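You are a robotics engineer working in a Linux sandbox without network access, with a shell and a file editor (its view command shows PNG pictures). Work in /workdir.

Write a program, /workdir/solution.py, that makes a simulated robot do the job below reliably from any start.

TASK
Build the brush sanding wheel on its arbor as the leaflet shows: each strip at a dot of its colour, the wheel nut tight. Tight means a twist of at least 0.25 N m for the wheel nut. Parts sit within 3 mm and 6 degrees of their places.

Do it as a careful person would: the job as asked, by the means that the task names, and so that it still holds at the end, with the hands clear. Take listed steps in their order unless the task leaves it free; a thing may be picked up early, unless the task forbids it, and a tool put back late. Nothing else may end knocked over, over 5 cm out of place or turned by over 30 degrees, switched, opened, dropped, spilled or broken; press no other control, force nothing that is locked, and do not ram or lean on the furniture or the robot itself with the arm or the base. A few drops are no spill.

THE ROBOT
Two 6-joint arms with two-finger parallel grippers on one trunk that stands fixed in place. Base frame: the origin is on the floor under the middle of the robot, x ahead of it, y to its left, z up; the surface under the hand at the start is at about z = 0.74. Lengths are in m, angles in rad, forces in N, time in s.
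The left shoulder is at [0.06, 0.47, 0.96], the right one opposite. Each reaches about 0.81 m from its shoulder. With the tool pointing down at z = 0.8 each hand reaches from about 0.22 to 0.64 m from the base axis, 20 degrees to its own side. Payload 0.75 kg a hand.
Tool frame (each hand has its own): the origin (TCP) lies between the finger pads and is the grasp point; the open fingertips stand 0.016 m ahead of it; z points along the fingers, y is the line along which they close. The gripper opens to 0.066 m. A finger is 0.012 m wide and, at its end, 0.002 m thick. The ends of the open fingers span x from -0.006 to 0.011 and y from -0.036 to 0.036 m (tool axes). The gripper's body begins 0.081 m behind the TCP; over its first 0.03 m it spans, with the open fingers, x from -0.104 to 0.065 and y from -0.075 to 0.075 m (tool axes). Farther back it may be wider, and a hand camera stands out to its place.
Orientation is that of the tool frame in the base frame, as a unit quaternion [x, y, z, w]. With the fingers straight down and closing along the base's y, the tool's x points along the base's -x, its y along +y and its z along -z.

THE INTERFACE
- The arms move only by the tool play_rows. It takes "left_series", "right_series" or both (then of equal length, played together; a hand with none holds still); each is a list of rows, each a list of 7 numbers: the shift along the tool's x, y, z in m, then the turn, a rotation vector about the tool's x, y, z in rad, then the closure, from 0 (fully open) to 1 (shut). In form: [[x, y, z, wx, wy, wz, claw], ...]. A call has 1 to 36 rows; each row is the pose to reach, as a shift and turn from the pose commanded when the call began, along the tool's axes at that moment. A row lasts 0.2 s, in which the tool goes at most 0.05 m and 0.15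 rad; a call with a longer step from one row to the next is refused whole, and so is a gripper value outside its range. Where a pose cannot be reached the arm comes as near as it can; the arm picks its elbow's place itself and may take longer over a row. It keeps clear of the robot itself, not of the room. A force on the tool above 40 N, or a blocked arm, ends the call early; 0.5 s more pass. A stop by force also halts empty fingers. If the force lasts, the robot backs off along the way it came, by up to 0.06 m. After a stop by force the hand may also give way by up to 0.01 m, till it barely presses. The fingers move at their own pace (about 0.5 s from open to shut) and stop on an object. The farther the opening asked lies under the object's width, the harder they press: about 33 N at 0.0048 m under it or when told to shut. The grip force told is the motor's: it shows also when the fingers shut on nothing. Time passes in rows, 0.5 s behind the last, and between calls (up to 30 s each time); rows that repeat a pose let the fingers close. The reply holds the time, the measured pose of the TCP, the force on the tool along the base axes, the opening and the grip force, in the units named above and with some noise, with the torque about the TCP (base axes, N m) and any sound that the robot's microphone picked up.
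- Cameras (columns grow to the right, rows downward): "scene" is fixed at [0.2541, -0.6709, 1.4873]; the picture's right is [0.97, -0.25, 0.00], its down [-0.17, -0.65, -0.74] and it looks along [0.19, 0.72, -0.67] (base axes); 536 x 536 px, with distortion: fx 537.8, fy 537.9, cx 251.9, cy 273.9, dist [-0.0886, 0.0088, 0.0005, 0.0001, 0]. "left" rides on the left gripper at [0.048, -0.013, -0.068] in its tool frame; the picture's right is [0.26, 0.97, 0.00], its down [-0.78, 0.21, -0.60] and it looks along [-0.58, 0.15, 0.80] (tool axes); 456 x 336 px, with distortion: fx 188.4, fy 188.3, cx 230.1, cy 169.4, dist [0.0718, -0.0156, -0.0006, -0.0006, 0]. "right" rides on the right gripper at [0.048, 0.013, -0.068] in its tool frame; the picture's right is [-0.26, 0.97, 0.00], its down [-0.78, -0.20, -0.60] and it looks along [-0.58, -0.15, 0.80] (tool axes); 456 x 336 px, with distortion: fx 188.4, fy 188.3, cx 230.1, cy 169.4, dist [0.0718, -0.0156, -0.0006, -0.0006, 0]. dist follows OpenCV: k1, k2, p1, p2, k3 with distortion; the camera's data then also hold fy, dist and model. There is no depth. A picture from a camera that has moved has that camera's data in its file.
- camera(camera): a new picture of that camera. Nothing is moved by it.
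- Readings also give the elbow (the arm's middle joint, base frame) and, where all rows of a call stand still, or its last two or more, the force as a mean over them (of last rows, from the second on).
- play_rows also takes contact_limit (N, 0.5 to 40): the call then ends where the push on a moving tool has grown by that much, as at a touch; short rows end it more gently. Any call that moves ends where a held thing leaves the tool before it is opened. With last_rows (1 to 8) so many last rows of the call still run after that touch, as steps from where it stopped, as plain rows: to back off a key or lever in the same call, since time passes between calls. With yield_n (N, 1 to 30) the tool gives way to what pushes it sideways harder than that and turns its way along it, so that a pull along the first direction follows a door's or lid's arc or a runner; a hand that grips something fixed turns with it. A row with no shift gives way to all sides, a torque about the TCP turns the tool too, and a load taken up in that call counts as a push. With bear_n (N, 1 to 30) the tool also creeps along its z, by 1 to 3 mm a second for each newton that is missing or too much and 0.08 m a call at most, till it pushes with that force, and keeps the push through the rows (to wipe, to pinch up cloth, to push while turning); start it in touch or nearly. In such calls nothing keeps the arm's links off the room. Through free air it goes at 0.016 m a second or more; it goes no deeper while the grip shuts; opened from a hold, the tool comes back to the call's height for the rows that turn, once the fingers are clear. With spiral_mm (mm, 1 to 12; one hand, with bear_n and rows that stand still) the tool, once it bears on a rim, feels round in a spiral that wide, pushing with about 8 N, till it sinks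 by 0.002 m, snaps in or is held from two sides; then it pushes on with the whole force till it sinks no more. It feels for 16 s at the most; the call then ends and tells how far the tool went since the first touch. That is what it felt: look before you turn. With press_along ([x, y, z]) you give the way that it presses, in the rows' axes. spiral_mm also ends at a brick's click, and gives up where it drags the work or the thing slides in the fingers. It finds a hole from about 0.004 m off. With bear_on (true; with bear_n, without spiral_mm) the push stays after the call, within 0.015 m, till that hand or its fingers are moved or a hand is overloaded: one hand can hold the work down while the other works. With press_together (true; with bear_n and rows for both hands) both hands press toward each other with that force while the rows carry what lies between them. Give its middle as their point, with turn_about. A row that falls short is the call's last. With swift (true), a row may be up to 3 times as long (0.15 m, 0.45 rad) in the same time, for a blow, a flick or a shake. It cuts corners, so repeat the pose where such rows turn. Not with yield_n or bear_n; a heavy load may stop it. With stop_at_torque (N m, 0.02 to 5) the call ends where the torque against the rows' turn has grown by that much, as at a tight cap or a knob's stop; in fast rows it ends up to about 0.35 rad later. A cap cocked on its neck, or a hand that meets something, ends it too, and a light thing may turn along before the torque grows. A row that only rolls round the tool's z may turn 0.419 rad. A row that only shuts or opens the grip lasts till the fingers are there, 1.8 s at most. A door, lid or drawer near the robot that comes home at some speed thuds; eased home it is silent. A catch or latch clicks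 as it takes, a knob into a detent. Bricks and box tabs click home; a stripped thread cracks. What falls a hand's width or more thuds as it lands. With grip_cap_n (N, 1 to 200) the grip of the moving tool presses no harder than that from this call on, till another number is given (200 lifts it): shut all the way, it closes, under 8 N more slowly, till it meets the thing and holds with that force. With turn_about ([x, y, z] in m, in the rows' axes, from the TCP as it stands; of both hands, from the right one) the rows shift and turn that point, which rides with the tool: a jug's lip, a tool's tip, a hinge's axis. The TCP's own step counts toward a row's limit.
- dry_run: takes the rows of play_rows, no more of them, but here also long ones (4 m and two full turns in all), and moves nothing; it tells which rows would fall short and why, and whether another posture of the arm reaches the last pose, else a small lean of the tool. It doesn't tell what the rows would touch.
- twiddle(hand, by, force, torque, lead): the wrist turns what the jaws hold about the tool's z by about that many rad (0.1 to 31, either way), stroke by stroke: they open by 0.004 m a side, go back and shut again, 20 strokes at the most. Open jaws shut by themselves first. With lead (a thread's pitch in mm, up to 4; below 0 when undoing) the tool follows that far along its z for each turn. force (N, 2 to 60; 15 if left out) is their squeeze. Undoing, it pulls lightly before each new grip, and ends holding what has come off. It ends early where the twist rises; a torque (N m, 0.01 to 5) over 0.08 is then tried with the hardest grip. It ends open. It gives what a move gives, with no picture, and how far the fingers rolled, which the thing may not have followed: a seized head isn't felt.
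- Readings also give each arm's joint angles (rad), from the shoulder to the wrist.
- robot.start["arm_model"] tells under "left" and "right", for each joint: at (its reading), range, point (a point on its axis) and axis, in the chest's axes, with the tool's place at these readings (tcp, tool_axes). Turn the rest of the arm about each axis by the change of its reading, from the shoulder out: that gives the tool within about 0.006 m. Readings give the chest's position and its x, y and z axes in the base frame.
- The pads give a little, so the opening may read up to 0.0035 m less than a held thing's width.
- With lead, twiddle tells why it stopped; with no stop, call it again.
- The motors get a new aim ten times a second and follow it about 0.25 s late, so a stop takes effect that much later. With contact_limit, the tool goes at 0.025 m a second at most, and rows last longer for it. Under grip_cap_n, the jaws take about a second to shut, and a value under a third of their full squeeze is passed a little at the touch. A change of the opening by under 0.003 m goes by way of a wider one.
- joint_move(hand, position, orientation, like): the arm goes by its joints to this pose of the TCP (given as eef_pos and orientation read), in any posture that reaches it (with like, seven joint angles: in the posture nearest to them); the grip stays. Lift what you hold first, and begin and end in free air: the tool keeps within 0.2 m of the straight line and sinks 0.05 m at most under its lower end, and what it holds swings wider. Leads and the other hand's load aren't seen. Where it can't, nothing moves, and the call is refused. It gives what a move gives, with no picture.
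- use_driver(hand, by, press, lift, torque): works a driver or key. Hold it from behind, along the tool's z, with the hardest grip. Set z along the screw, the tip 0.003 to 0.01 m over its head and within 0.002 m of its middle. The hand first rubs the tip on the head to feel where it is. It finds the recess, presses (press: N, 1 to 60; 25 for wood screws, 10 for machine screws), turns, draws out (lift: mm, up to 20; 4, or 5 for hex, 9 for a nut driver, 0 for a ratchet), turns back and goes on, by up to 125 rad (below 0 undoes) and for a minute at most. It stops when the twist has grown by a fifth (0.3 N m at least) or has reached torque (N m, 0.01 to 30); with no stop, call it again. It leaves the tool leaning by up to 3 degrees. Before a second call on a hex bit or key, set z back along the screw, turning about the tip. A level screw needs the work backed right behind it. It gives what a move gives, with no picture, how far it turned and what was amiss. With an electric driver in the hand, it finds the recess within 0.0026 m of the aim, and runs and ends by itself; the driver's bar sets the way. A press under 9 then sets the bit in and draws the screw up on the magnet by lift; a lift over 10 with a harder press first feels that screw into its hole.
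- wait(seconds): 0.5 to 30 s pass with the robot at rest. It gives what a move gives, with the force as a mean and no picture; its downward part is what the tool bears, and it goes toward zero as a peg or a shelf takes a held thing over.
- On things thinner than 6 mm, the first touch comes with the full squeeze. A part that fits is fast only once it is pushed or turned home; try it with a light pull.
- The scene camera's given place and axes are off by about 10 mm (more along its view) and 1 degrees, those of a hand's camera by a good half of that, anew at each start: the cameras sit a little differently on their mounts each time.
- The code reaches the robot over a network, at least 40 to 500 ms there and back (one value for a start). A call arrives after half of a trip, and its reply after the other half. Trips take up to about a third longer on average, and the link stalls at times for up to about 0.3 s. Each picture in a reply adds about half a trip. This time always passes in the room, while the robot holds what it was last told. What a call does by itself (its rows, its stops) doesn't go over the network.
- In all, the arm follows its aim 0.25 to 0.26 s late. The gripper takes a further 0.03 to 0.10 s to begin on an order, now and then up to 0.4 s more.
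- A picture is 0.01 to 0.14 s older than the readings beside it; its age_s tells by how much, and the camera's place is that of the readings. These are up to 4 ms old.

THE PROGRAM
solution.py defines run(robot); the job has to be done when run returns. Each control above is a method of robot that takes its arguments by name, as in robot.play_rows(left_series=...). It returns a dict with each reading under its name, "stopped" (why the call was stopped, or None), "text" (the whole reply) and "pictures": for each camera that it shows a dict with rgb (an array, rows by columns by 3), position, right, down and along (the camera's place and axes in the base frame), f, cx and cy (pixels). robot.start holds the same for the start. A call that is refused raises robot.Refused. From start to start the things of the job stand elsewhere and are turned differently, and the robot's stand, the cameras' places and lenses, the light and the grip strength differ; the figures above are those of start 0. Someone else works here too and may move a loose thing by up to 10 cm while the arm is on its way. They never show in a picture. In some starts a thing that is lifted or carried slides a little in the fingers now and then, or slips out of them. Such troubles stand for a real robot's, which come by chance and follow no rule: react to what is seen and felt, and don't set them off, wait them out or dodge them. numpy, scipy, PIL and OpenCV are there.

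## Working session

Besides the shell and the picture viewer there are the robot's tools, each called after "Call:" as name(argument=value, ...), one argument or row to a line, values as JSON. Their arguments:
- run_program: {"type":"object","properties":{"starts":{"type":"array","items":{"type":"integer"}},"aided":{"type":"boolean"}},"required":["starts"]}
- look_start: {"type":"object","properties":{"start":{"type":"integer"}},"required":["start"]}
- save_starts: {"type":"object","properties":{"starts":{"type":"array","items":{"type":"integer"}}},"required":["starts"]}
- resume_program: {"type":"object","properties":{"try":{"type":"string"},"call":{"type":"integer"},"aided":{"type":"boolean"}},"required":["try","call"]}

Start 0 reads:
t: 0.0
left_eef_pos: [0.345, 0.2364, 1.0575]
left_orientation: [0.001, 1.0, 0.005, -0.006]
left_wrist_force: [0.8, 0.2, -0.3]
left_torque: [-0.03, -0.03, 0.02]
left_gripper_width: 0.0659
left_finger_force: 0.0
left_joint angles: [0.688, 0.04, 0.0, 1.532, 0.0, 1.587, 0.684]
left_elbow: [0.115, 0.425, 1.2572]
right_eef_pos: [0.2739, -0.0907, 1.083]
right_orientation: [-0.002, 1.0, -0.006, -0.003]
right_wrist_force: [-0.2, -0.2, -0.3]
right_torque: [-0.05, 0.02, 0.01]
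right_gripper_width: 0.0659
right_finger_force: 0.2
right_joint angles: [1.058, 0.291, 0.0, 1.103, 0.002, 1.763, 1.052]
right_elbow: [0.1299, -0.3449, 1.2299]
chest position: [-0.0001, -0.0002, 0.9601]
chest axes: [[1.0, -0.0002, 0.0], [0.0002, 1.0, 0.0], [0.0, 0.0, 1.0]]
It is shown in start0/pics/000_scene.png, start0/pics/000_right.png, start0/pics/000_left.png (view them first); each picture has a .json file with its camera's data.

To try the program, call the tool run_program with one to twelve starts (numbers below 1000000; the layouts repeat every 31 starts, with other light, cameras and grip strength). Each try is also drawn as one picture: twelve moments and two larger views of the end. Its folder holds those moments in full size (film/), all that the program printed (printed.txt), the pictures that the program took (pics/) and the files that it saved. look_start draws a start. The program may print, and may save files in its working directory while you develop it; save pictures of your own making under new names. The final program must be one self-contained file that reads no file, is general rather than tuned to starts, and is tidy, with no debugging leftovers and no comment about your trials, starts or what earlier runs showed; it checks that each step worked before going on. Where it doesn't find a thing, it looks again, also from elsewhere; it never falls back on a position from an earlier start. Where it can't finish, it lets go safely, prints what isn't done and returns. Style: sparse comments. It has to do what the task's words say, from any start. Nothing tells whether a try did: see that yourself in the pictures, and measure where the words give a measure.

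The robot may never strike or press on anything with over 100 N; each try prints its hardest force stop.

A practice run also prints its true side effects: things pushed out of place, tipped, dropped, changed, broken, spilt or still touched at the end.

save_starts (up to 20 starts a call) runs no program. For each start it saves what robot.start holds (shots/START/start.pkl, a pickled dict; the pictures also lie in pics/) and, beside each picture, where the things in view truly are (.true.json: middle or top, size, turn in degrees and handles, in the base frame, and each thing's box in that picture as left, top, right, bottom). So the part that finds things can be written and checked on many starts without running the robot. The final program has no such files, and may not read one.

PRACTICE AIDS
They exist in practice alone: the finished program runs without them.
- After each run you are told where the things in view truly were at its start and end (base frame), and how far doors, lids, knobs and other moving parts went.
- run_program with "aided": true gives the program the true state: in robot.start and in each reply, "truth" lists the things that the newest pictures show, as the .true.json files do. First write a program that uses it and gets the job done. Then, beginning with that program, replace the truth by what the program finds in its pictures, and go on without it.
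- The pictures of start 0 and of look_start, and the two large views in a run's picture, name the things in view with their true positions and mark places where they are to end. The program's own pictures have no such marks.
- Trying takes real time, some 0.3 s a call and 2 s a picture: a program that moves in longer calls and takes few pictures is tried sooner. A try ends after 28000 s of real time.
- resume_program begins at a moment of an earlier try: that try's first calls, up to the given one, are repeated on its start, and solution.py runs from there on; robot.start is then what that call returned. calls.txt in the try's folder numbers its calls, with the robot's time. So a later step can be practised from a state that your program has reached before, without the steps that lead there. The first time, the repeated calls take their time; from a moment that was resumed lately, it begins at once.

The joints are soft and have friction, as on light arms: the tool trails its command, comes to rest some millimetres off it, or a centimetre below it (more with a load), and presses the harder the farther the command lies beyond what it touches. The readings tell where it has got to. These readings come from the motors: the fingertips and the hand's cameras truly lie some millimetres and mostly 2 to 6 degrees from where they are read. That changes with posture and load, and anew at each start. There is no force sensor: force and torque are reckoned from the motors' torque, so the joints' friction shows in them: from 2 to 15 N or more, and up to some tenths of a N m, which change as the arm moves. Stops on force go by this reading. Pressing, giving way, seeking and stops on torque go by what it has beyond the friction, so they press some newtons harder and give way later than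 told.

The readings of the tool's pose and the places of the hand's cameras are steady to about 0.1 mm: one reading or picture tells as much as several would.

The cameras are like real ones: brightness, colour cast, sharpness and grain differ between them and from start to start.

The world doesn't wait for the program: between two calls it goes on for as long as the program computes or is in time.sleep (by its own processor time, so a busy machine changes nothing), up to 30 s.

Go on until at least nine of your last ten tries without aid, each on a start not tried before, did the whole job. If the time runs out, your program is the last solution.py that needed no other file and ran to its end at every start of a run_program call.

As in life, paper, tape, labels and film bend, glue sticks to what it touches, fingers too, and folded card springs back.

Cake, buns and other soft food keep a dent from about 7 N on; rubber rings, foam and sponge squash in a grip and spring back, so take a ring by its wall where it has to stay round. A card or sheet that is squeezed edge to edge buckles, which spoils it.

```bash
cd /workdir; ls -laR . | head -50; cat start0/pics/*.json; nproc; free -g; python3 -c "import cv2, scipy, numpy; print(cv2.__version__, scipy.__version__, numpy.__version__)"; pip list 2>/dev/null
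```

```text
.:
total 16
drwxr-xr-x  4 agent agent 4096 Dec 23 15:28 .
drwxr-xr-x 22 root  root  4096 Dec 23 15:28 ..
drwxr-xr-x  2 agent agent 4096 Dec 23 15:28 pics
drwxr-xr-x  3 agent agent 4096 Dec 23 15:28 start0

./pics:
total 8
drwxr-xr-x 2 agent agent 4096 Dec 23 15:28 .
drwxr-xr-x 4 agent agent 4096 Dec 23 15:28 ..

./start0:
total 12
drwxr-xr-x 3 agent agent 4096 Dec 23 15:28 .
drwxr-xr-x 4 agent agent 4096 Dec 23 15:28 ..
drwxr-xr-x 2 agent agent 4096 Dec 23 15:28 pics

./start0/pics:
total 860
drwxr-xr-x 2 agent agent   4096 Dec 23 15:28 .
drwxr-xr-x 3 agent agent   4096 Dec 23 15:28 ..
-rw-r--r-- 1 agent agent    277 Jan  1  1970 000_left.json
-rw-r--r-- 1 agent agent 216124 Jan  1  1970 000_left.png
-rw-r--r-- 1 agent agent    281 Jan  1  1970 000_right.json
-rw-r--r-- 1 agent agent 214912 Jan  1  1970 000_right.png
-rw-r--r-- 1 agent agent    275 Jan  1  1970 000_scene.json
-rw-r--r-- 1 agent agent 425141 Jan  1  1970 000_scene.png
{"position": [0.2979, 0.2225, 1.1257], "right": [-0.2544, 0.9671, 0.0137], "down": [0.7826, 0.1975, 0.5904], "along": [0.5682, 0.1609, -0.807], "f": 188.4, "cx": 230.1, "cy": 169.4, "fy": 188.3, "dist": [0.0718, -0.0156, -0.0006, -0.0006, 0], "model": "radial", "age_s": 0.025}{"position": [0.2273, -0.0775, 1.1508], "right": [0.2519, 0.9677, -0.0138], "down": [0.7807, -0.1947, 0.5938], "along": [0.5719, -0.1604, -0.8045], "f": 188.4, "cx": 230.1, "cy": 169.4, "fy": 188.3, "dist": [0.0718, -0.0156, -0.0006, -0.0006, 0], "model": "radial", "age_s": 0.048}{"position": [0.2541, -0.6709, 1.4873], "right": [0.9678, -0.2518, 0.0], "down": [-0.1696, -0.652, -0.739], "along": [0.1861, 0.7152, -0.6737], "f": 537.8, "cx": 251.9, "cy": 273.9, "fy": 537.9, "dist": [-0.0886, 0.0088, 0.0005, 0.0001, 0], "model": "radial", "age_s": 0.078}2
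               total        used        free      shared  buff/cache   available
Mem:               3           0           3           0           0           3
Swap:              0           0           0
4.12.0 1.16.1 2.3.5
```

View /workdir/start0/pics/000_scene.png

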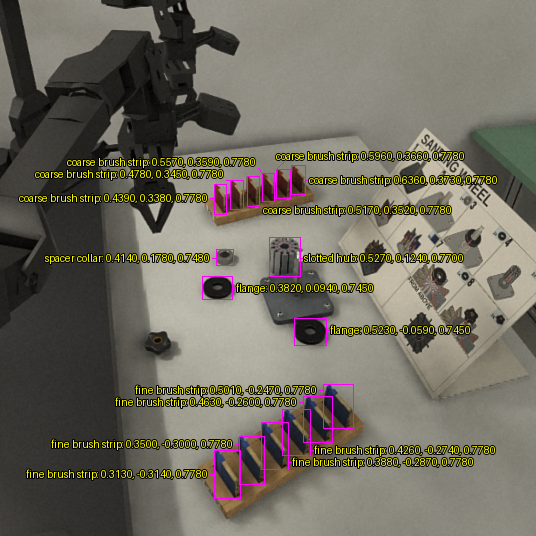

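View /workdir/start0/pics/000_right.png

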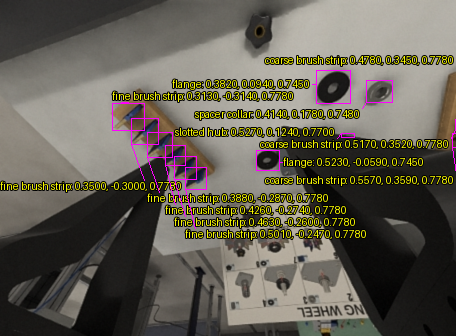

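View /workdir/start0/pics/000_left.png

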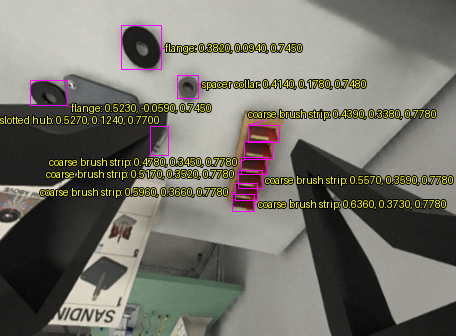

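Call:
save_starts(
  starts=[0,1,2,3,4,5,6,7,8,9,10,11,12,13,14,15,16,17,18,19],
)

```text
shots/0: start.pkl, pics/000_scene.true.json, pics/000_right.true.json, pics/000_left.true.json
shots/1: start.pkl, pics/000_scene.true.json, pics/000_right.true.json, pics/000_left.true.json
shots/2: start.pkl, pics/000_scene.true.json, pics/000_right.true.json, pics/000_left.true.json
shots/3: start.pkl, pics/000_scene.true.json, pics/000_right.true.json, pics/000_left.true.json
shots/4: start.pkl, pics/000_scene.true.json, pics/000_right.true.json, pics/000_left.true.json
shots/5: start.pkl, pics/000_scene.true.json, pics/000_right.true.json, pics/000_left.true.json
shots/6: start.pkl, pics/000_scene.true.json, pics/000_right.true.json, pics/000_left.true.json
shots/7: start.pkl, pics/000_scene.true.json, pics/000_right.true.json, pics/000_left.true.json
shots/8: start.pkl, pics/000_scene.true.json, pics/000_right.true.json, pics/000_left.true.json
shots/9: start.pkl, pics/000_scene.true.json, pics/000_right.true.json, pics/000_left.true.json
shots/10: start.pkl, pics/000_scene.true.json, pics/000_right.true.json, pics/000_left.true.json
shots/11: start.pkl, pics/000_scene.true.json, pics/000_right.true.json, pics/000_left.true.json
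shots/12: start.pkl, pics/000_scene.true.json, pics/000_right.true.json, pics/000_left.true.json
shots/13: start.pkl, pics/000_scene.true.json, pics/000_right.true.json, pics/000_left.true.json
shots/14: start.pkl, pics/000_scene.true.json, pics/000_right.true.json, pics/000_left.true.json
shots/15: start.pkl, pics/000_scene.true.json, pics/000_right.true.json, pics/000_left.true.json
shots/16: start.pkl, pics/000_scene.true.json, pics/000_right.true.json, pics/000_left.true.json
shots/17: start.pkl, pics/000_scene.true.json, pics/000_right.true.json, pics/000_left.true.json
shots/18: start.pkl, pics/000_scene.true.json, pics/000_right.true.json, pics/000_left.true.json
shots/19: start.pkl, pics/000_scene.true.json, pics/000_right.true.json, pics/000_left.true.json
```

Call:
look_start(
  start=1,
)

```text
t: 0.0
left_eef_pos: [0.3321, 0.1184, 1.0497]
left_orientation: [0.002, 1.0, 0.006, -0.005]
left_wrist_force: [-1.0, -0.1, 0.0]
left_torque: [0.03, 0.0, 0.01]
left_gripper_width: 0.0659
left_finger_force: 0.1
left_joint angles: [0.911, 0.312, 0.0, 1.183, 0.002, 1.663, 0.908]
left_elbow: [0.1511, 0.3518, 1.2271]
right_eef_pos: [0.3317, -0.1176, 1.019]
right_orientation: [-0.003, 1.0, -0.006, -0.006]
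right_wrist_force: [-0.5, -1.0, 0.6]
right_torque: [0.04, 0.0, 0.03]
right_gripper_width: 0.0659
right_finger_force: 0.0
right_joint angles: [0.913, 0.311, 0.0, 1.29, 0.003, 1.559, 0.906]
right_elbow: [0.1511, -0.3531, 1.2279]
chest position: [-0.0001, 0.0, 0.9598]
chest axes: [[1.0, 0.0, 0.0], [0.0, 1.0, 0.0], [0.0, 0.0, 1.0]]
pictures: runs/002_start1/pics/000_scene.png, runs/002_start1/pics/000_right.png, runs/002_start1/pics/000_left.png
```

View /workdir/runs/002_start1/pics/000_scene.png

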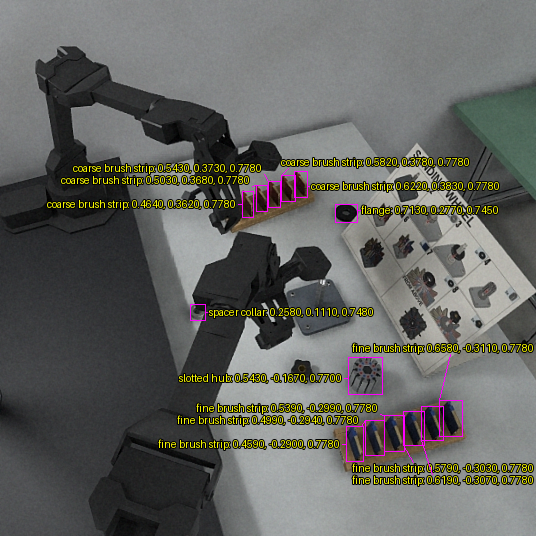

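```bash
cd /workdir; mkdir -p v; cat > sheet.py <<'E'
import sys, pickle, numpy as np, cv2
def sheet(ims, cols, out):
    h=max(i.shape[0] for i in ims); w=max(i.shape[1] for i in ims)
    rows=(len(ims)+cols-1)//cols
    S=np.zeros((rows*h,cols*w,3),np.uint8)
    for k,i in enumerate(ims):
        S[k//cols*h:k//cols*h+i.shape[0],k%cols*w:k%cols*w+i.shape[1]]=i
    cv2.imwrite(out,S[:,:,::-1])
E
python3 -c "
from sheet import *
ims=[pickle.load(open(f'shots/{s}/start.pkl','rb'))['pictures']['scene']['rgb'] for s in range(12)]
sheet(ims[:6],3,'v/a.png');sheet(ims[6:],3,'v/b.png')
i=ims[0][120:410,330:536]
cv2.imwrite('v/c.png',cv2.resize(i,None,fx=4,fy=4,interpolation=cv2.INTER_CUBIC)[:,:,::-1])
"
```

```text
(no output)
```

View /workdir/v/a.png

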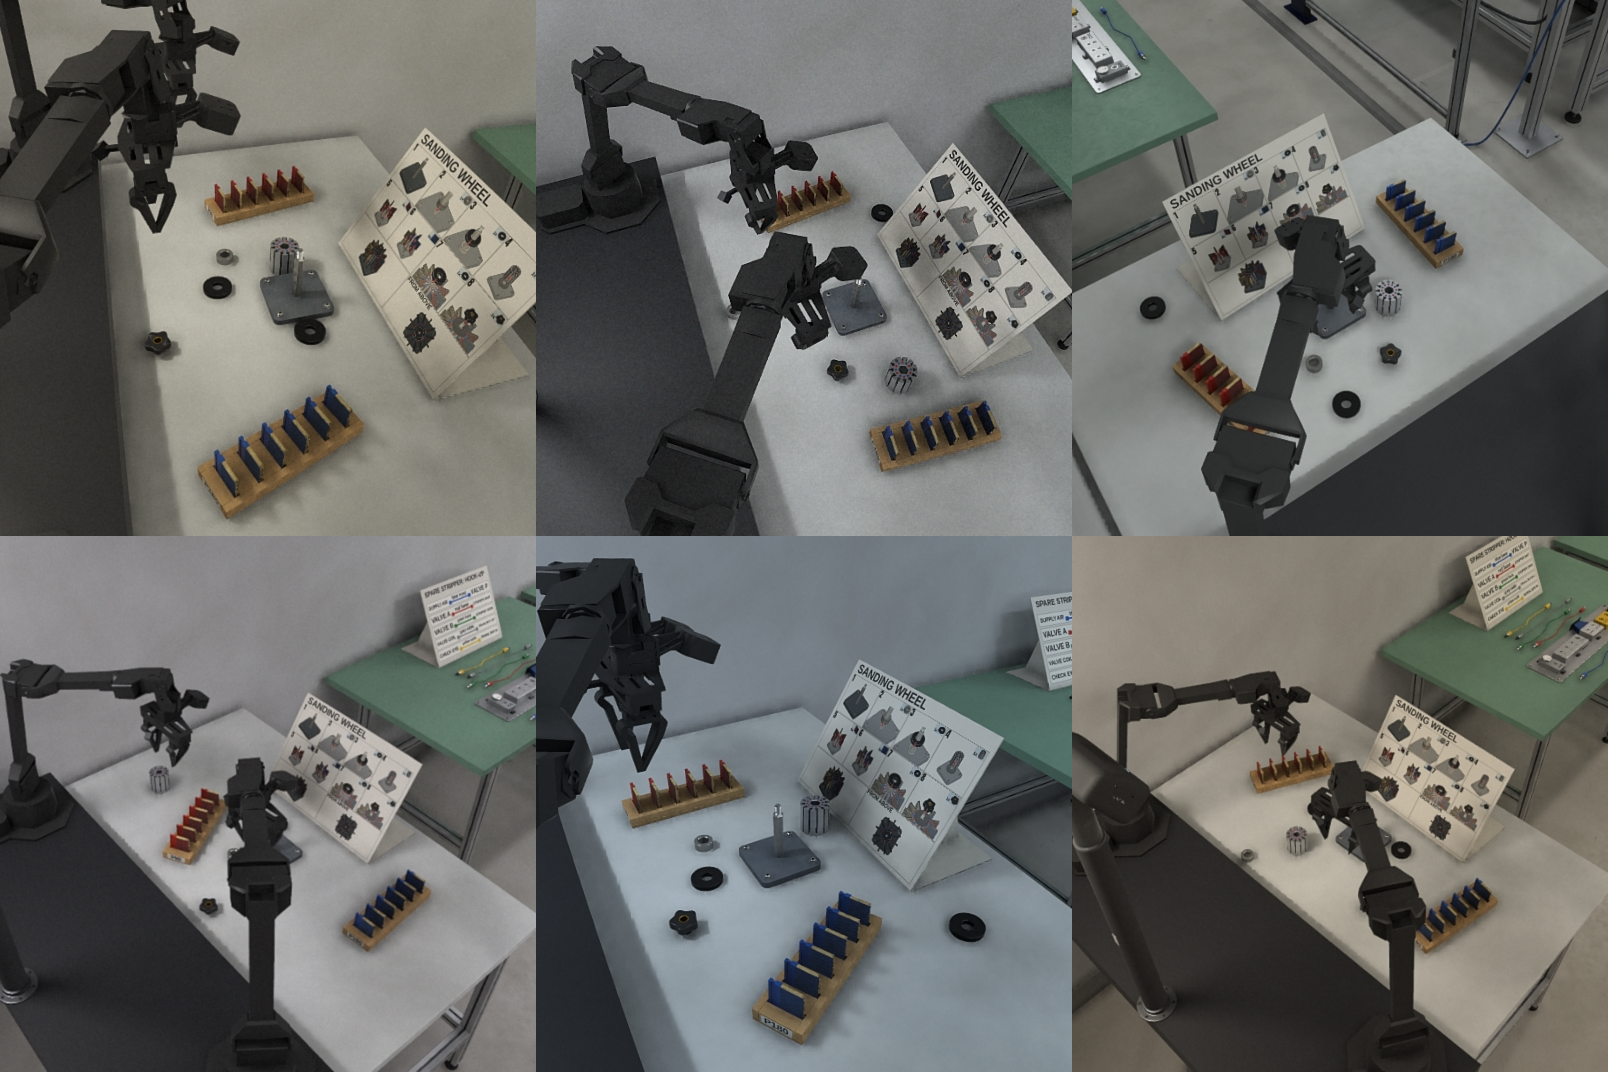

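View /workdir/v/c.png

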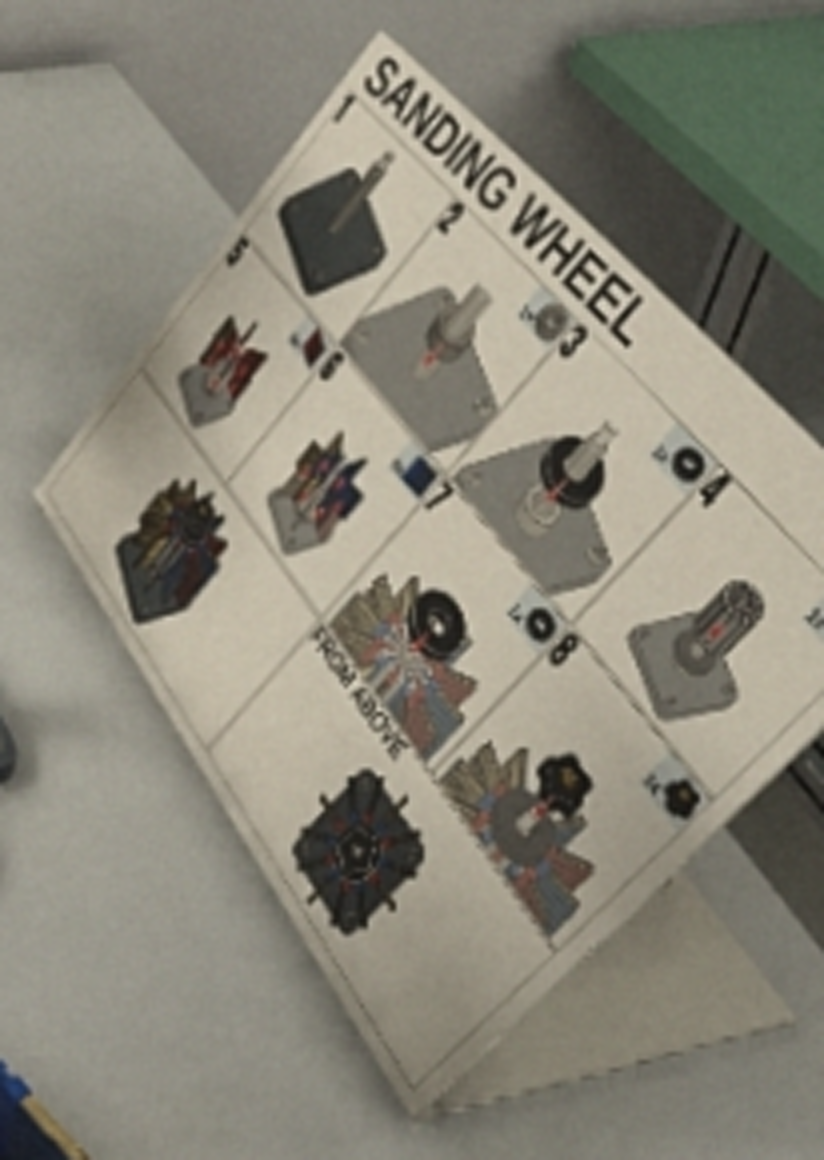

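Call:
save_starts(
  starts=[20,21,22,23,24,25,26,27,28,29,30],
)

```text
shots/20: start.pkl, pics/000_scene.true.json, pics/000_right.true.json, pics/000_left.true.json
shots/21: start.pkl, pics/000_scene.true.json, pics/000_right.true.json, pics/000_left.true.json
shots/22: start.pkl, pics/000_scene.true.json, pics/000_right.true.json, pics/000_left.true.json
shots/23: start.pkl, pics/000_scene.true.json, pics/000_right.true.json, pics/000_left.true.json
shots/24: start.pkl, pics/000_scene.true.json, pics/000_right.true.json, pics/000_left.true.json
shots/25: start.pkl, pics/000_scene.true.json, pics/000_right.true.json, pics/000_left.true.json
shots/26: start.pkl, pics/000_scene.true.json, pics/000_right.true.json, pics/000_left.true.json
shots/27: start.pkl, pics/000_scene.true.json, pics/000_right.true.json, pics/000_left.true.json
shots/28: start.pkl, pics/000_scene.true.json, pics/000_right.true.json, pics/000_left.true.json
shots/29: start.pkl, pics/000_scene.true.json, pics/000_right.true.json, pics/000_left.true.json
shots/30: start.pkl, pics/000_scene.true.json, pics/000_right.true.json, pics/000_left.true.json
```

```bash
cd /workdir; cat > lay.py <<'E'
import json, pickle, numpy as np
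for s in range(31):
    T={}
    for c in ['scene','left','right']:
        for t in json.load(open(f'shots/{s}/pics/000_{c}.true.json'))['things']:
            T[(t['name'],tuple(t['centre']))]=t
    d=pickle.load(open(f'shots/{s}/start.pkl','rb'))
    print('==',s,'cam',d['pictures']['scene']['position'],'f',d['pictures']['scene']['f'],d['pictures']['scene']['rgb'].shape, d['pictures']['left']['f'], d['chest position'])
    o=[]
    for n in sorted(set(k[0] for k in T)):
        L=sorted([t for k,t in T.items() if k[0]==n],key=lambda t:t['centre'])
        if 'strip' in n:
            print('   ',n,len(L),L[0]['centre'],L[-1]['centre'],set(t['yaw'] for t in L),L[0]['size'])
        else:
            for t in L: o.append(f"{n} {t['centre']} {t['size']} {t['yaw']}")
    print('   ',' | '.join(o))
E
python3 lay.py
```

```text
== 0 cam [ 0.2541 -0.6709  1.4873] f 537.8 (536, 536, 3) 188.4 [-0.0001, -0.0002, 0.9601]
    coarse brush strip 6 [0.439, 0.338, 0.778] [0.636, 0.373, 0.778] {-80.0} [0.054, 0.007, 0.06]
    fine brush strip 6 [0.313, -0.314, 0.778] [0.501, -0.247, 0.778] {-71.0} [0.054, 0.007, 0.06]
    flange [0.382, 0.094, 0.745] [0.058, 0.058, 0.01] -7.0 | flange [0.523, -0.059, 0.745] [0.058, 0.058, 0.01] 138.0 | slotted hub [0.527, 0.124, 0.77] [0.058, 0.058, 0.06] -1.0 | spacer collar [0.414, 0.178, 0.748] [0.036, 0.036, 0.016] -41.0
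== 1 cam [ 0.2057 -0.4696  1.7153] f 484.2 (536, 536, 3) 188.4 [-0.0001, 0.0, 0.9598]
    coarse brush strip 6 [0.424, 0.357, 0.778] [0.622, 0.383, 0.778] {-82.0} [0.054, 0.007, 0.06]
    fine brush strip 6 [0.459, -0.29, 0.778] [0.658, -0.311, 0.778] {-96.0} [0.054, 0.007, 0.06]
    flange [0.425, 0.116, 0.745] [0.058, 0.058, 0.01] 68.0 | flange [0.713, 0.277, 0.745] [0.058, 0.058, 0.01] -107.0 | slotted hub [0.543, -0.167, 0.77] [0.058, 0.058, 0.06] -50.0 | spacer collar [0.258, 0.111, 0.748] [0.036, 0.036, 0.016] -56.0
== 2 cam [-0.208   0.5017  2.0041] f 683.5 (536, 536, 3) 188.4 [-0.0, -0.0002, 0.96]
    coarse brush strip 6 [0.372, 0.305, 0.778] [0.566, 0.35, 0.778] {-77.0} [0.054, 0.007, 0.06]
    fine brush strip 6 [0.503, -0.274, 0.778] [0.702, -0.283, 0.778] {-93.0} [0.054, 0.007, 0.06]
    flange [0.312, 0.138, 0.745] [0.058, 0.058, 0.01] -126.0 | flange [0.755, 0.361, 0.745] [0.058, 0.058, 0.01] 153.0 | slotted hub [0.46, -0.078, 0.77] [0.058, 0.058, 0.06] -62.0 | spacer collar [0.426, 0.141, 0.748] [0.036, 0.036, 0.016] -26.0
== 3 cam [-0.3498 -0.9218  2.0568] f 683.5 (536, 536, 3) 188.4 [-0.0001, 0.0001, 0.9601]
    coarse brush strip 6 [0.328, 0.179, 0.778] [0.502, 0.279, 0.778] {-60.0} [0.054, 0.007, 0.06]
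    fine brush strip 6 [0.509, -0.315, 0.778] [0.708, -0.298, 0.778] {-85.0} [0.054, 0.007, 0.06]
    flange [0.598, 0.266, 0.745] [0.058, 0.058, 0.01] -62.0 | flange [0.606, 0.106, 0.745] [0.058, 0.058, 0.01] -76.0 | slotted hub [0.442, 0.448, 0.77] [0.058, 0.058, 0.06] -59.0 | spacer collar [0.436, 0.086, 0.748] [0.036, 0.036, 0.016] 128.0
== 4 cam [ 0.166  -0.728   1.4106] f 566.8 (536, 536, 3) 188.4 [0.0, -0.0001, 0.96]
    coarse brush strip 6 [0.333, 0.305, 0.778] [0.533, 0.304, 0.778] {-90.0} [0.054, 0.007, 0.06]
    fine brush strip 6 [0.378, -0.281, 0.778] [0.55, -0.18, 0.778] {-60.0} [0.054, 0.007, 0.06]
    flange [0.386, 0.043, 0.745] [0.058, 0.058, 0.01] -70.0 | flange [0.712, -0.271, 0.745] [0.058, 0.058, 0.01] -144.0 | slotted hub [0.636, 0.093, 0.77] [0.058, 0.058, 0.06] -172.0 | spacer collar [0.417, 0.141, 0.748] [0.036, 0.036, 0.016] 138.0
== 5 cam [-0.4245 -0.7364  2.2226] f 683.5 (536, 536, 3) 188.4 [-0.0, 0.0002, 0.96]
    coarse brush strip 6 [0.48, 0.411, 0.778] [0.66, 0.324, 0.778] {-116.0} [0.054, 0.007, 0.06]
    fine brush strip 6 [0.387, -0.292, 0.778] [0.583, -0.328, 0.778] {-100.0} [0.054, 0.007, 0.06]
    flange [0.519, 0.211, 0.745] [0.058, 0.058, 0.01] -161.0 | flange [0.568, -0.07, 0.745] [0.058, 0.058, 0.01] -79.0 | slotted hub [0.377, 0.149, 0.77] [0.058, 0.058, 0.06] -53.0 | spacer collar [0.256, 0.225, 0.748] [0.036, 0.036, 0.016] 45.0
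== 6 cam [ 0.1785 -0.4406  1.6365] f 517.2 (536, 536, 3) 188.4 [0.0, -0.0001, 0.9601]
    coarse brush strip 6 [0.436, 0.289, 0.778] [0.634, 0.317, 0.778] {-82.0} [0.054, 0.007, 0.06]
    fine brush strip 6 [0.364, -0.287, 0.778] [0.564, -0.295, 0.778] {-92.0} [0.054, 0.007, 0.06]
    flange [0.426, 0.117, 0.745] [0.058, 0.058, 0.01] 73.0 | flange [0.529, -0.095, 0.745] [0.058, 0.058, 0.01] -170.0 | slotted hub [0.443, 0.444, 0.77] [0.058, 0.058, 0.06] -44.0 | spacer collar [0.6, 0.123, 0.748] [0.036, 0.036, 0.016] -12.0
== 7 cam [-0.1789 -0.9144  2.1235] f 683.5 (536, 536, 3) 188.4 [0.0, 0.0001, 0.9599]
    coarse brush strip 6 [0.344, 0.36, 0.778] [0.524, 0.272, 0.778] {-116.0} [0.054, 0.007, 0.06]
    fine brush strip 6 [0.317, -0.272, 0.778] [0.511, -0.321, 0.778] {-104.0} [0.054, 0.007, 0.06]
    flange [0.352, 0.075, 0.745] [0.058, 0.058, 0.01] 89.0 | flange [0.496, -0.129, 0.745] [0.058, 0.058, 0.01] -97.0 | slotted hub [0.6, -0.086, 0.77] [0.058, 0.058, 0.06] 155.0 | spacer collar [0.434, 0.072, 0.748] [0.036, 0.036, 0.016] 36.0
== 8 cam [-0.3597 -0.8121  2.1161] f 683.5 (536, 536, 3) 188.4 [0.0, 0.0, 0.9602]
    coarse brush strip 6 [0.397, 0.377, 0.778] [0.594, 0.346, 0.778] {-99.0} [0.054, 0.007, 0.06]
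    fine brush strip 6 [0.326, -0.313, 0.778] [0.525, -0.293, 0.778] {-84.0} [0.054, 0.007, 0.06]
    flange [0.614, 0.081, 0.745] [0.058, 0.058, 0.01] -9.0 | flange [0.697, 0.312, 0.745] [0.058, 0.058, 0.01] -72.0 | slotted hub [0.353, 0.246, 0.77] [0.058, 0.058, 0.06] -64.0 | spacer collar [0.58, 0.211, 0.748] [0.036, 0.036, 0.016] 126.0
== 9 cam [ 0.072  -0.6236  1.931 ] f 683.5 (536, 536, 3) 188.4 [-0.0001, -0.0001, 0.96]
    coarse brush strip 6 [0.363, 0.305, 0.778] [0.558, 0.35, 0.778] {-77.0} [0.054, 0.007, 0.06]
    fine brush strip 6 [0.444, -0.249, 0.778] [0.642, -0.219, 0.778] {-81.0} [0.054, 0.007, 0.06]
    flange [0.364, -0.06, 0.745] [0.058, 0.058, 0.01] -115.0 | flange [0.591, -0.061, 0.745] [0.058, 0.058, 0.01] 124.0 | slotted hub [0.661, 0.376, 0.77] [0.058, 0.058, 0.06] -51.0 | spacer collar [0.305, 0.057, 0.748] [0.036, 0.036, 0.016] -162.0
== 10 cam [ 0.0269 -0.5734  1.8974] f 683.5 (536, 536, 3) 188.4 [-0.0, 0.0, 0.96]
    coarse brush strip 6 [0.418, 0.219, 0.778] [0.61, 0.275, 0.778] {-74.0} [0.054, 0.007, 0.06]
    fine brush strip 6 [0.398, -0.269, 0.778] [0.598, -0.268, 0.778] {-90.0} [0.054, 0.007, 0.06]
    flange [0.312, -0.029, 0.745] [0.058, 0.058, 0.01] 161.0 | flange [0.58, -0.164, 0.745] [0.058, 0.058, 0.01] 160.0 | slotted hub [0.388, 0.088, 0.77] [0.058, 0.058, 0.06] -50.0 | spacer collar [0.585, 0.108, 0.748] [0.036, 0.036, 0.016] -82.0
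== 11 cam [ 0.2172 -0.4995  1.668 ] f 540.5 (536, 536, 3) 188.4 [-0.0001, 0.0001, 0.96]
    coarse brush strip 6 [0.479, 0.347, 0.778] [0.679, 0.348, 0.778] {-90.0} [0.054, 0.007, 0.06]
    fine brush strip 6 [0.49, -0.259, 0.778] [0.668, -0.35, 0.778] {-117.0} [0.054, 0.007, 0.06]
    flange [0.582, -0.141, 0.745] [0.058, 0.058, 0.01] -142.0 | flange [0.62, 0.059, 0.745] [0.058, 0.058, 0.01] -140.0 | slotted hub [0.468, 0.166, 0.77] [0.058, 0.058, 0.06] -35.0 | spacer collar [0.554, 0.213, 0.748] [0.036, 0.036, 0.016] 168.0
== 12 cam [0.173  0.5162 1.6555] f 481.0 (536, 536, 3) 188.4 [-0.0001, 0.0002, 0.96]
    coarse brush strip 6 [0.463, 0.337, 0.778] [0.662, 0.321, 0.778] {-94.0} [0.054, 0.007, 0.06]
    fine brush strip 6 [0.521, -0.324, 0.778] [0.715, -0.277, 0.778] {-76.0} [0.054, 0.007, 0.06]
    flange [0.377, 0.025, 0.745] [0.058, 0.058, 0.01] -63.0 | flange [0.541, -0.076, 0.745] [0.058, 0.058, 0.01] -6.0 | slotted hub [0.502, 0.224, 0.77] [0.058, 0.058, 0.06] 79.0 | spacer collar [0.352, -0.061, 0.748] [0.036, 0.036, 0.016] 75.0
== 13 cam [ 0.1427 -0.4513  1.612 ] f 518.9 (536, 536, 3) 188.4 [0.0001, -0.0001, 0.9601]
    coarse brush strip 6 [0.502, 0.463, 0.778] [0.7, 0.494, 0.778] {-81.0} [0.054, 0.007, 0.06]
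    fine brush strip 6 [0.375, -0.177, 0.778] [0.571, -0.213, 0.778] {-100.0} [0.054, 0.007, 0.06]
    flange [0.461, 0.138, 0.745] [0.058, 0.058, 0.01] -16.0 | flange [0.528, 0.303, 0.745] [0.058, 0.058, 0.01] 180.0 | slotted hub [0.59, -0.039, 0.77] [0.058, 0.058, 0.06] -143.0 | spacer collar [0.322, 0.357, 0.748] [0.036, 0.036, 0.016] -163.0
== 14 cam [ 0.2124 -0.6448  1.4715] f 546.0 (536, 536, 3) 188.4 [-0.0001, 0.0, 0.96]
    coarse brush strip 6 [0.429, 0.312, 0.778] [0.625, 0.351, 0.778] {-79.0} [0.054, 0.007, 0.06]
    fine brush strip 6 [0.345, -0.299, 0.778] [0.543, -0.273, 0.778] {-82.0} [0.054, 0.007, 0.06]
    flange [0.544, -0.169, 0.745] [0.058, 0.058, 0.01] 51.0 | flange [0.547, 0.143, 0.745] [0.058, 0.058, 0.01] -2.0 | slotted hub [0.428, 0.137, 0.77] [0.058, 0.058, 0.06] 146.0 | spacer collar [0.426, -0.017, 0.748] [0.036, 0.036, 0.016] -178.0
== 15 cam [-0.1563 -0.8133  2.2547] f 683.5 (536, 536, 3) 188.4 [0.0001, 0.0001, 0.9601]
    coarse brush strip 5 [0.42, 0.39, 0.778] [0.615, 0.343, 0.778] {-104.0} [0.054, 0.007, 0.06]
    fine brush strip 6 [0.551, -0.259, 0.778] [0.746, -0.305, 0.778] {-103.0} [0.054, 0.007, 0.06]
    flange [0.408, 0.106, 0.745] [0.058, 0.058, 0.01] 12.0 | flange [0.546, 0.167, 0.745] [0.058, 0.058, 0.01] -16.0 | slotted hub [0.603, -0.086, 0.77] [0.058, 0.058, 0.06] 74.0 | spacer collar [0.439, -0.214, 0.748] [0.036, 0.036, 0.016] -92.0 | wheel nut [0.357, -0.014, 0.752] [0.044, 0.046, 0.024] -69.0
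== 16 cam [ 0.2142 -0.6134  1.5425] f 562.5 (536, 536, 3) 188.4 [-0.0, 0.0, 0.9601]
    coarse brush strip 6 [0.352, 0.374, 0.778] [0.55, 0.342, 0.778] {-99.0} [0.054, 0.007, 0.06]
    fine brush strip 6 [0.406, -0.253, 0.778] [0.589, -0.334, 0.778] {-114.0} [0.054, 0.007, 0.06]
    flange [0.35, -0.06, 0.745] [0.058, 0.058, 0.01] 107.0 | flange [0.493, 0.152, 0.745] [0.058, 0.058, 0.01] 92.0 | slotted hub [0.616, 0.143, 0.77] [0.058, 0.058, 0.06] 167.0 | spacer collar [0.387, 0.137, 0.748] [0.036, 0.036, 0.016] 125.0
== 17 cam [-0.1888 -1.0413  2.1464] f 683.5 (536, 536, 3) 188.4 [0.0, 0.0001, 0.9599]
    coarse brush strip 6 [0.318, 0.364, 0.778] [0.518, 0.357, 0.778] {-92.0} [0.054, 0.007, 0.06]
    fine brush strip 6 [0.425, -0.232, 0.778] [0.622, -0.266, 0.778] {-100.0} [0.054, 0.007, 0.06]
    flange [0.425, 0.062, 0.745] [0.058, 0.058, 0.01] 180.0 | flange [0.429, -0.414, 0.745] [0.058, 0.058, 0.01] -146.0 | slotted hub [0.341, 0.206, 0.77] [0.058, 0.058, 0.06] -29.0 | spacer collar [0.508, 0.174, 0.748] [0.036, 0.036, 0.016] -3.0
== 18 cam [ 0.3685 -0.7436  1.3848] f 518.7 (536, 536, 3) 188.4 [-0.0001, -0.0002, 0.9601]
    coarse brush strip 6 [0.493, 0.377, 0.778] [0.691, 0.346, 0.778] {-99.0} [0.054, 0.007, 0.06]
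    fine brush strip 6 [0.305, -0.263, 0.778] [0.5, -0.22, 0.778] {-78.0} [0.054, 0.007, 0.06]
    flange [0.333, -0.107, 0.745] [0.058, 0.058, 0.01] 96.0 | flange [0.558, -0.091, 0.745] [0.058, 0.058, 0.01] 89.0 | slotted hub [0.399, 0.106, 0.77] [0.058, 0.058, 0.06] -95.0 | spacer collar [0.275, 0.113, 0.748] [0.036, 0.036, 0.016] 104.0
== 19 cam [ 0.241  -0.6469  1.486 ] f 567.7 (536, 536, 3) 188.4 [-0.0002, 0.0001, 0.9598]
    coarse brush strip 6 [0.324, 0.319, 0.778] [0.514, 0.256, 0.778] {-108.0} [0.054, 0.007, 0.06]
    fine brush strip 6 [0.45, -0.206, 0.778] [0.641, -0.146, 0.778] {-72.0} [0.054, 0.007, 0.06]
    flange [0.361, 0.132, 0.745] [0.058, 0.058, 0.01] -161.0 | flange [0.486, -0.326, 0.745] [0.058, 0.058, 0.01] -150.0 | slotted hub [0.507, 0.14, 0.77] [0.058, 0.058, 0.06] 106.0 | spacer collar [0.488, 0.459, 0.748] [0.036, 0.036, 0.016] 4.0
== 20 cam [ 0.1621 -0.6761  1.4692] f 535.5 (536, 536, 3) 188.4 [0.0003, -0.0001, 0.96]
    coarse brush strip 6 [0.445, 0.355, 0.778] [0.631, 0.43, 0.778] {-68.0} [0.054, 0.007, 0.06]
    fine brush strip 6 [0.357, -0.247, 0.778] [0.555, -0.273, 0.778] {-98.0} [0.054, 0.007, 0.06]
    flange [0.336, 0.13, 0.745] [0.058, 0.058, 0.01] -69.0 | flange [0.554, -0.029, 0.745] [0.058, 0.058, 0.01] -3.0 | slotted hub [0.339, 0.317, 0.77] [0.058, 0.058, 0.06] 82.0 | spacer collar [0.278, 0.39, 0.748] [0.036, 0.036, 0.016] 123.0
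== 21 cam [-0.1555 -0.7329  2.249 ] f 683.5 (536, 536, 3) 188.4 [0.0, -0.0, 0.9601]
    coarse brush strip 6 [0.385, 0.308, 0.778] [0.577, 0.254, 0.778] {-106.0} [0.054, 0.007, 0.06]
    fine brush strip 6 [0.488, -0.25, 0.778] [0.687, -0.226, 0.778] {-83.0} [0.054, 0.007, 0.06]
    flange [0.341, 0.004, 0.745] [0.058, 0.058, 0.01] 140.0 | flange [0.438, 0.455, 0.745] [0.058, 0.058, 0.01] 147.0 | slotted hub [0.484, -0.025, 0.77] [0.058, 0.058, 0.06] 86.0 | spacer collar [0.43, 0.112, 0.748] [0.036, 0.036, 0.016] -38.0
== 22 cam [ 0.3042 -0.6588  1.4193] f 514.6 (536, 536, 3) 188.4 [0.0001, -0.0, 0.9602]
    coarse brush strip 6 [0.505, 0.31, 0.778] [0.668, 0.426, 0.778] {-55.0} [0.054, 0.007, 0.06]
    fine brush strip 6 [0.302, -0.22, 0.778] [0.501, -0.199, 0.778] {-84.0} [0.054, 0.007, 0.06]
    flange [0.369, 0.03, 0.745] [0.058, 0.058, 0.01] 6.0 | flange [0.603, 0.151, 0.745] [0.058, 0.058, 0.01] -18.0 | slotted hub [0.494, 0.206, 0.77] [0.058, 0.058, 0.06] 70.0 | spacer collar [0.339, 0.245, 0.748] [0.036, 0.036, 0.016] 148.0
== 23 cam [ 0.2967 -0.6296  1.5315] f 538.8 (536, 536, 3) 188.4 [0.0002, -0.0, 0.96]
    coarse brush strip 6 [0.478, 0.292, 0.778] [0.677, 0.312, 0.778] {-84.0} [0.054, 0.007, 0.06]
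    fine brush strip 6 [0.411, -0.325, 0.778] [0.607, -0.283, 0.778] {-78.0} [0.054, 0.007, 0.06]
    flange [0.418, -0.004, 0.745] [0.058, 0.058, 0.01] 170.0 | flange [0.491, 0.159, 0.745] [0.058, 0.058, 0.01] 146.0 | slotted hub [0.544, -0.127, 0.77] [0.058, 0.058, 0.06] -111.0 | spacer collar [0.618, -0.074, 0.748] [0.036, 0.036, 0.016] -100.0
== 24 cam [-0.4059 -0.9216  1.754 ] f 635.6 (536, 536, 3) 188.4 [0.0001, 0.0002, 0.9599]
    coarse brush strip 6 [0.442, 0.384, 0.778] [0.613, 0.28, 0.778] {-121.0} [0.054, 0.007, 0.06]
    fine brush strip 6 [0.476, -0.291, 0.778] [0.676, -0.299, 0.778] {-92.0} [0.054, 0.007, 0.06]
    flange [0.244, 0.291, 0.745] [0.058, 0.058, 0.01] 96.0 | slotted hub [0.586, 0.162, 0.77] [0.058, 0.058, 0.06] -126.0 | spacer collar [0.33, -0.026, 0.748] [0.036, 0.036, 0.016] 110.0 | wheel nut [0.349, -0.17, 0.752] [0.044, 0.046, 0.024] 155.0
== 25 cam [ 0.2772 -0.5414  1.4804] f 582.1 (536, 536, 3) 188.4 [-0.0001, 0.0, 0.96]
    coarse brush strip 6 [0.376, 0.357, 0.778] [0.576, 0.376, 0.778] {-85.0} [0.054, 0.007, 0.06]
    fine brush strip 6 [0.334, -0.166, 0.778] [0.534, -0.158, 0.778] {-88.0} [0.054, 0.007, 0.06]
    flange [0.595, -0.05, 0.745] [0.058, 0.058, 0.01] 92.0 | flange [0.753, 0.337, 0.745] [0.058, 0.058, 0.01] -126.0 | slotted hub [0.548, 0.129, 0.77] [0.058, 0.058, 0.06] -72.0 | spacer collar [0.484, 0.21, 0.748] [0.036, 0.036, 0.016] 16.0
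== 26 cam [-0.1207 -0.5466  1.9031] f 683.5 (536, 536, 3) 188.4 [-0.0001, 0.0001, 0.9599]
    coarse brush strip 6 [0.402, 0.379, 0.778] [0.598, 0.342, 0.778] {-101.0} [0.054, 0.007, 0.06]
    fine brush strip 6 [0.454, -0.252, 0.778] [0.641, -0.322, 0.778] {-111.0} [0.054, 0.007, 0.06]
    flange [0.505, 0.183, 0.745] [0.058, 0.058, 0.01] -58.0 | flange [0.562, -0.148, 0.745] [0.058, 0.058, 0.01] 4.0 | slotted hub [0.616, 0.246, 0.77] [0.058, 0.058, 0.06] 18.0 | spacer collar [0.444, 0.058, 0.748] [0.036, 0.036, 0.016] -173.0
== 27 cam [ 0.2733 -0.6216  1.4278] f 609.0 (536, 536, 3) 188.4 [0.0002, -0.0, 0.9598]
    coarse brush strip 6 [0.304, 0.236, 0.778] [0.504, 0.25, 0.778] {-86.0} [0.054, 0.007, 0.06]
    fine brush strip 6 [0.385, -0.222, 0.778] [0.578, -0.276, 0.778] {-106.0} [0.054, 0.007, 0.06]
    flange [0.352, 0.11, 0.745] [0.058, 0.058, 0.01] -25.0 | flange [0.548, -0.097, 0.745] [0.058, 0.058, 0.01] 85.0 | slotted hub [0.618, 0.134, 0.77] [0.058, 0.058, 0.06] 131.0 | spacer collar [0.471, 0.153, 0.748] [0.036, 0.036, 0.016] 87.0
== 28 cam [ 0.087  -0.7024  1.3885] f 607.2 (536, 536, 3) 188.4 [-0.0001, 0.0002, 0.9601]
    coarse brush strip 6 [0.39, 0.198, 0.778] [0.587, 0.233, 0.778] {-80.0} [0.054, 0.007, 0.06]
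    fine brush strip 6 [0.363, -0.304, 0.778] [0.563, -0.313, 0.778] {-92.0} [0.054, 0.007, 0.06]
    flange [0.505, -0.074, 0.745] [0.058, 0.058, 0.01] 19.0 | flange [0.626, -0.039, 0.745] [0.058, 0.058, 0.01] -55.0 | slotted hub [0.402, 0.104, 0.77] [0.058, 0.058, 0.06] 84.0 | spacer collar [0.723, 0.294, 0.748] [0.036, 0.036, 0.016] 130.0
== 29 cam [ 0.117  -1.0062  1.5521] f 683.5 (536, 536, 3) 188.4 [0.0002, 0.0002, 0.96]
    coarse brush strip 6 [0.52, 0.385, 0.778] [0.711, 0.326, 0.778] {-107.0} [0.054, 0.007, 0.06]
    fine brush strip 6 [0.494, -0.257, 0.778] [0.693, -0.249, 0.778] {-88.0} [0.054, 0.007, 0.06]
    flange [0.306, -0.073, 0.745] [0.058, 0.058, 0.01] -177.0 | flange [0.55, 0.208, 0.745] [0.058, 0.058, 0.01] -155.0 | slotted hub [0.335, 0.012, 0.77] [0.058, 0.058, 0.06] 5.0 | spacer collar [0.379, 0.303, 0.748] [0.036, 0.036, 0.016] 105.0
== 30 cam [-0.3901 -0.9897  1.9906] f 683.5 (536, 536, 3) 188.4 [0.0001, 0.0002, 0.9601]
    coarse brush strip 6 [0.406, 0.41, 0.778] [0.596, 0.346, 0.778] {-109.0} [0.054, 0.007, 0.06]
    fine brush strip 6 [0.461, -0.278, 0.778] [0.647, -0.351, 0.778] {-111.0} [0.054, 0.007, 0.06]
    flange [0.303, -0.12, 0.745] [0.058, 0.058, 0.01] -171.0 | flange [0.493, 0.242, 0.745] [0.058, 0.058, 0.01] -173.0 | slotted hub [0.603, 0.114, 0.77] [0.058, 0.058, 0.06] 166.0 | spacer collar [0.447, 0.005, 0.748] [0.036, 0.036, 0.016] 79.0
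```

```bash
cd /workdir; python3 -c "
from sheet import *
ims=[pickle.load(open(f'shots/{s}/start.pkl','rb'))['pictures']['scene']['rgb'] for s in range(31)]
sheet(ims[6:18],4,'v/a.png');sheet(ims[18:30],4,'v/b.png')
"
```

```text
(no output)
```

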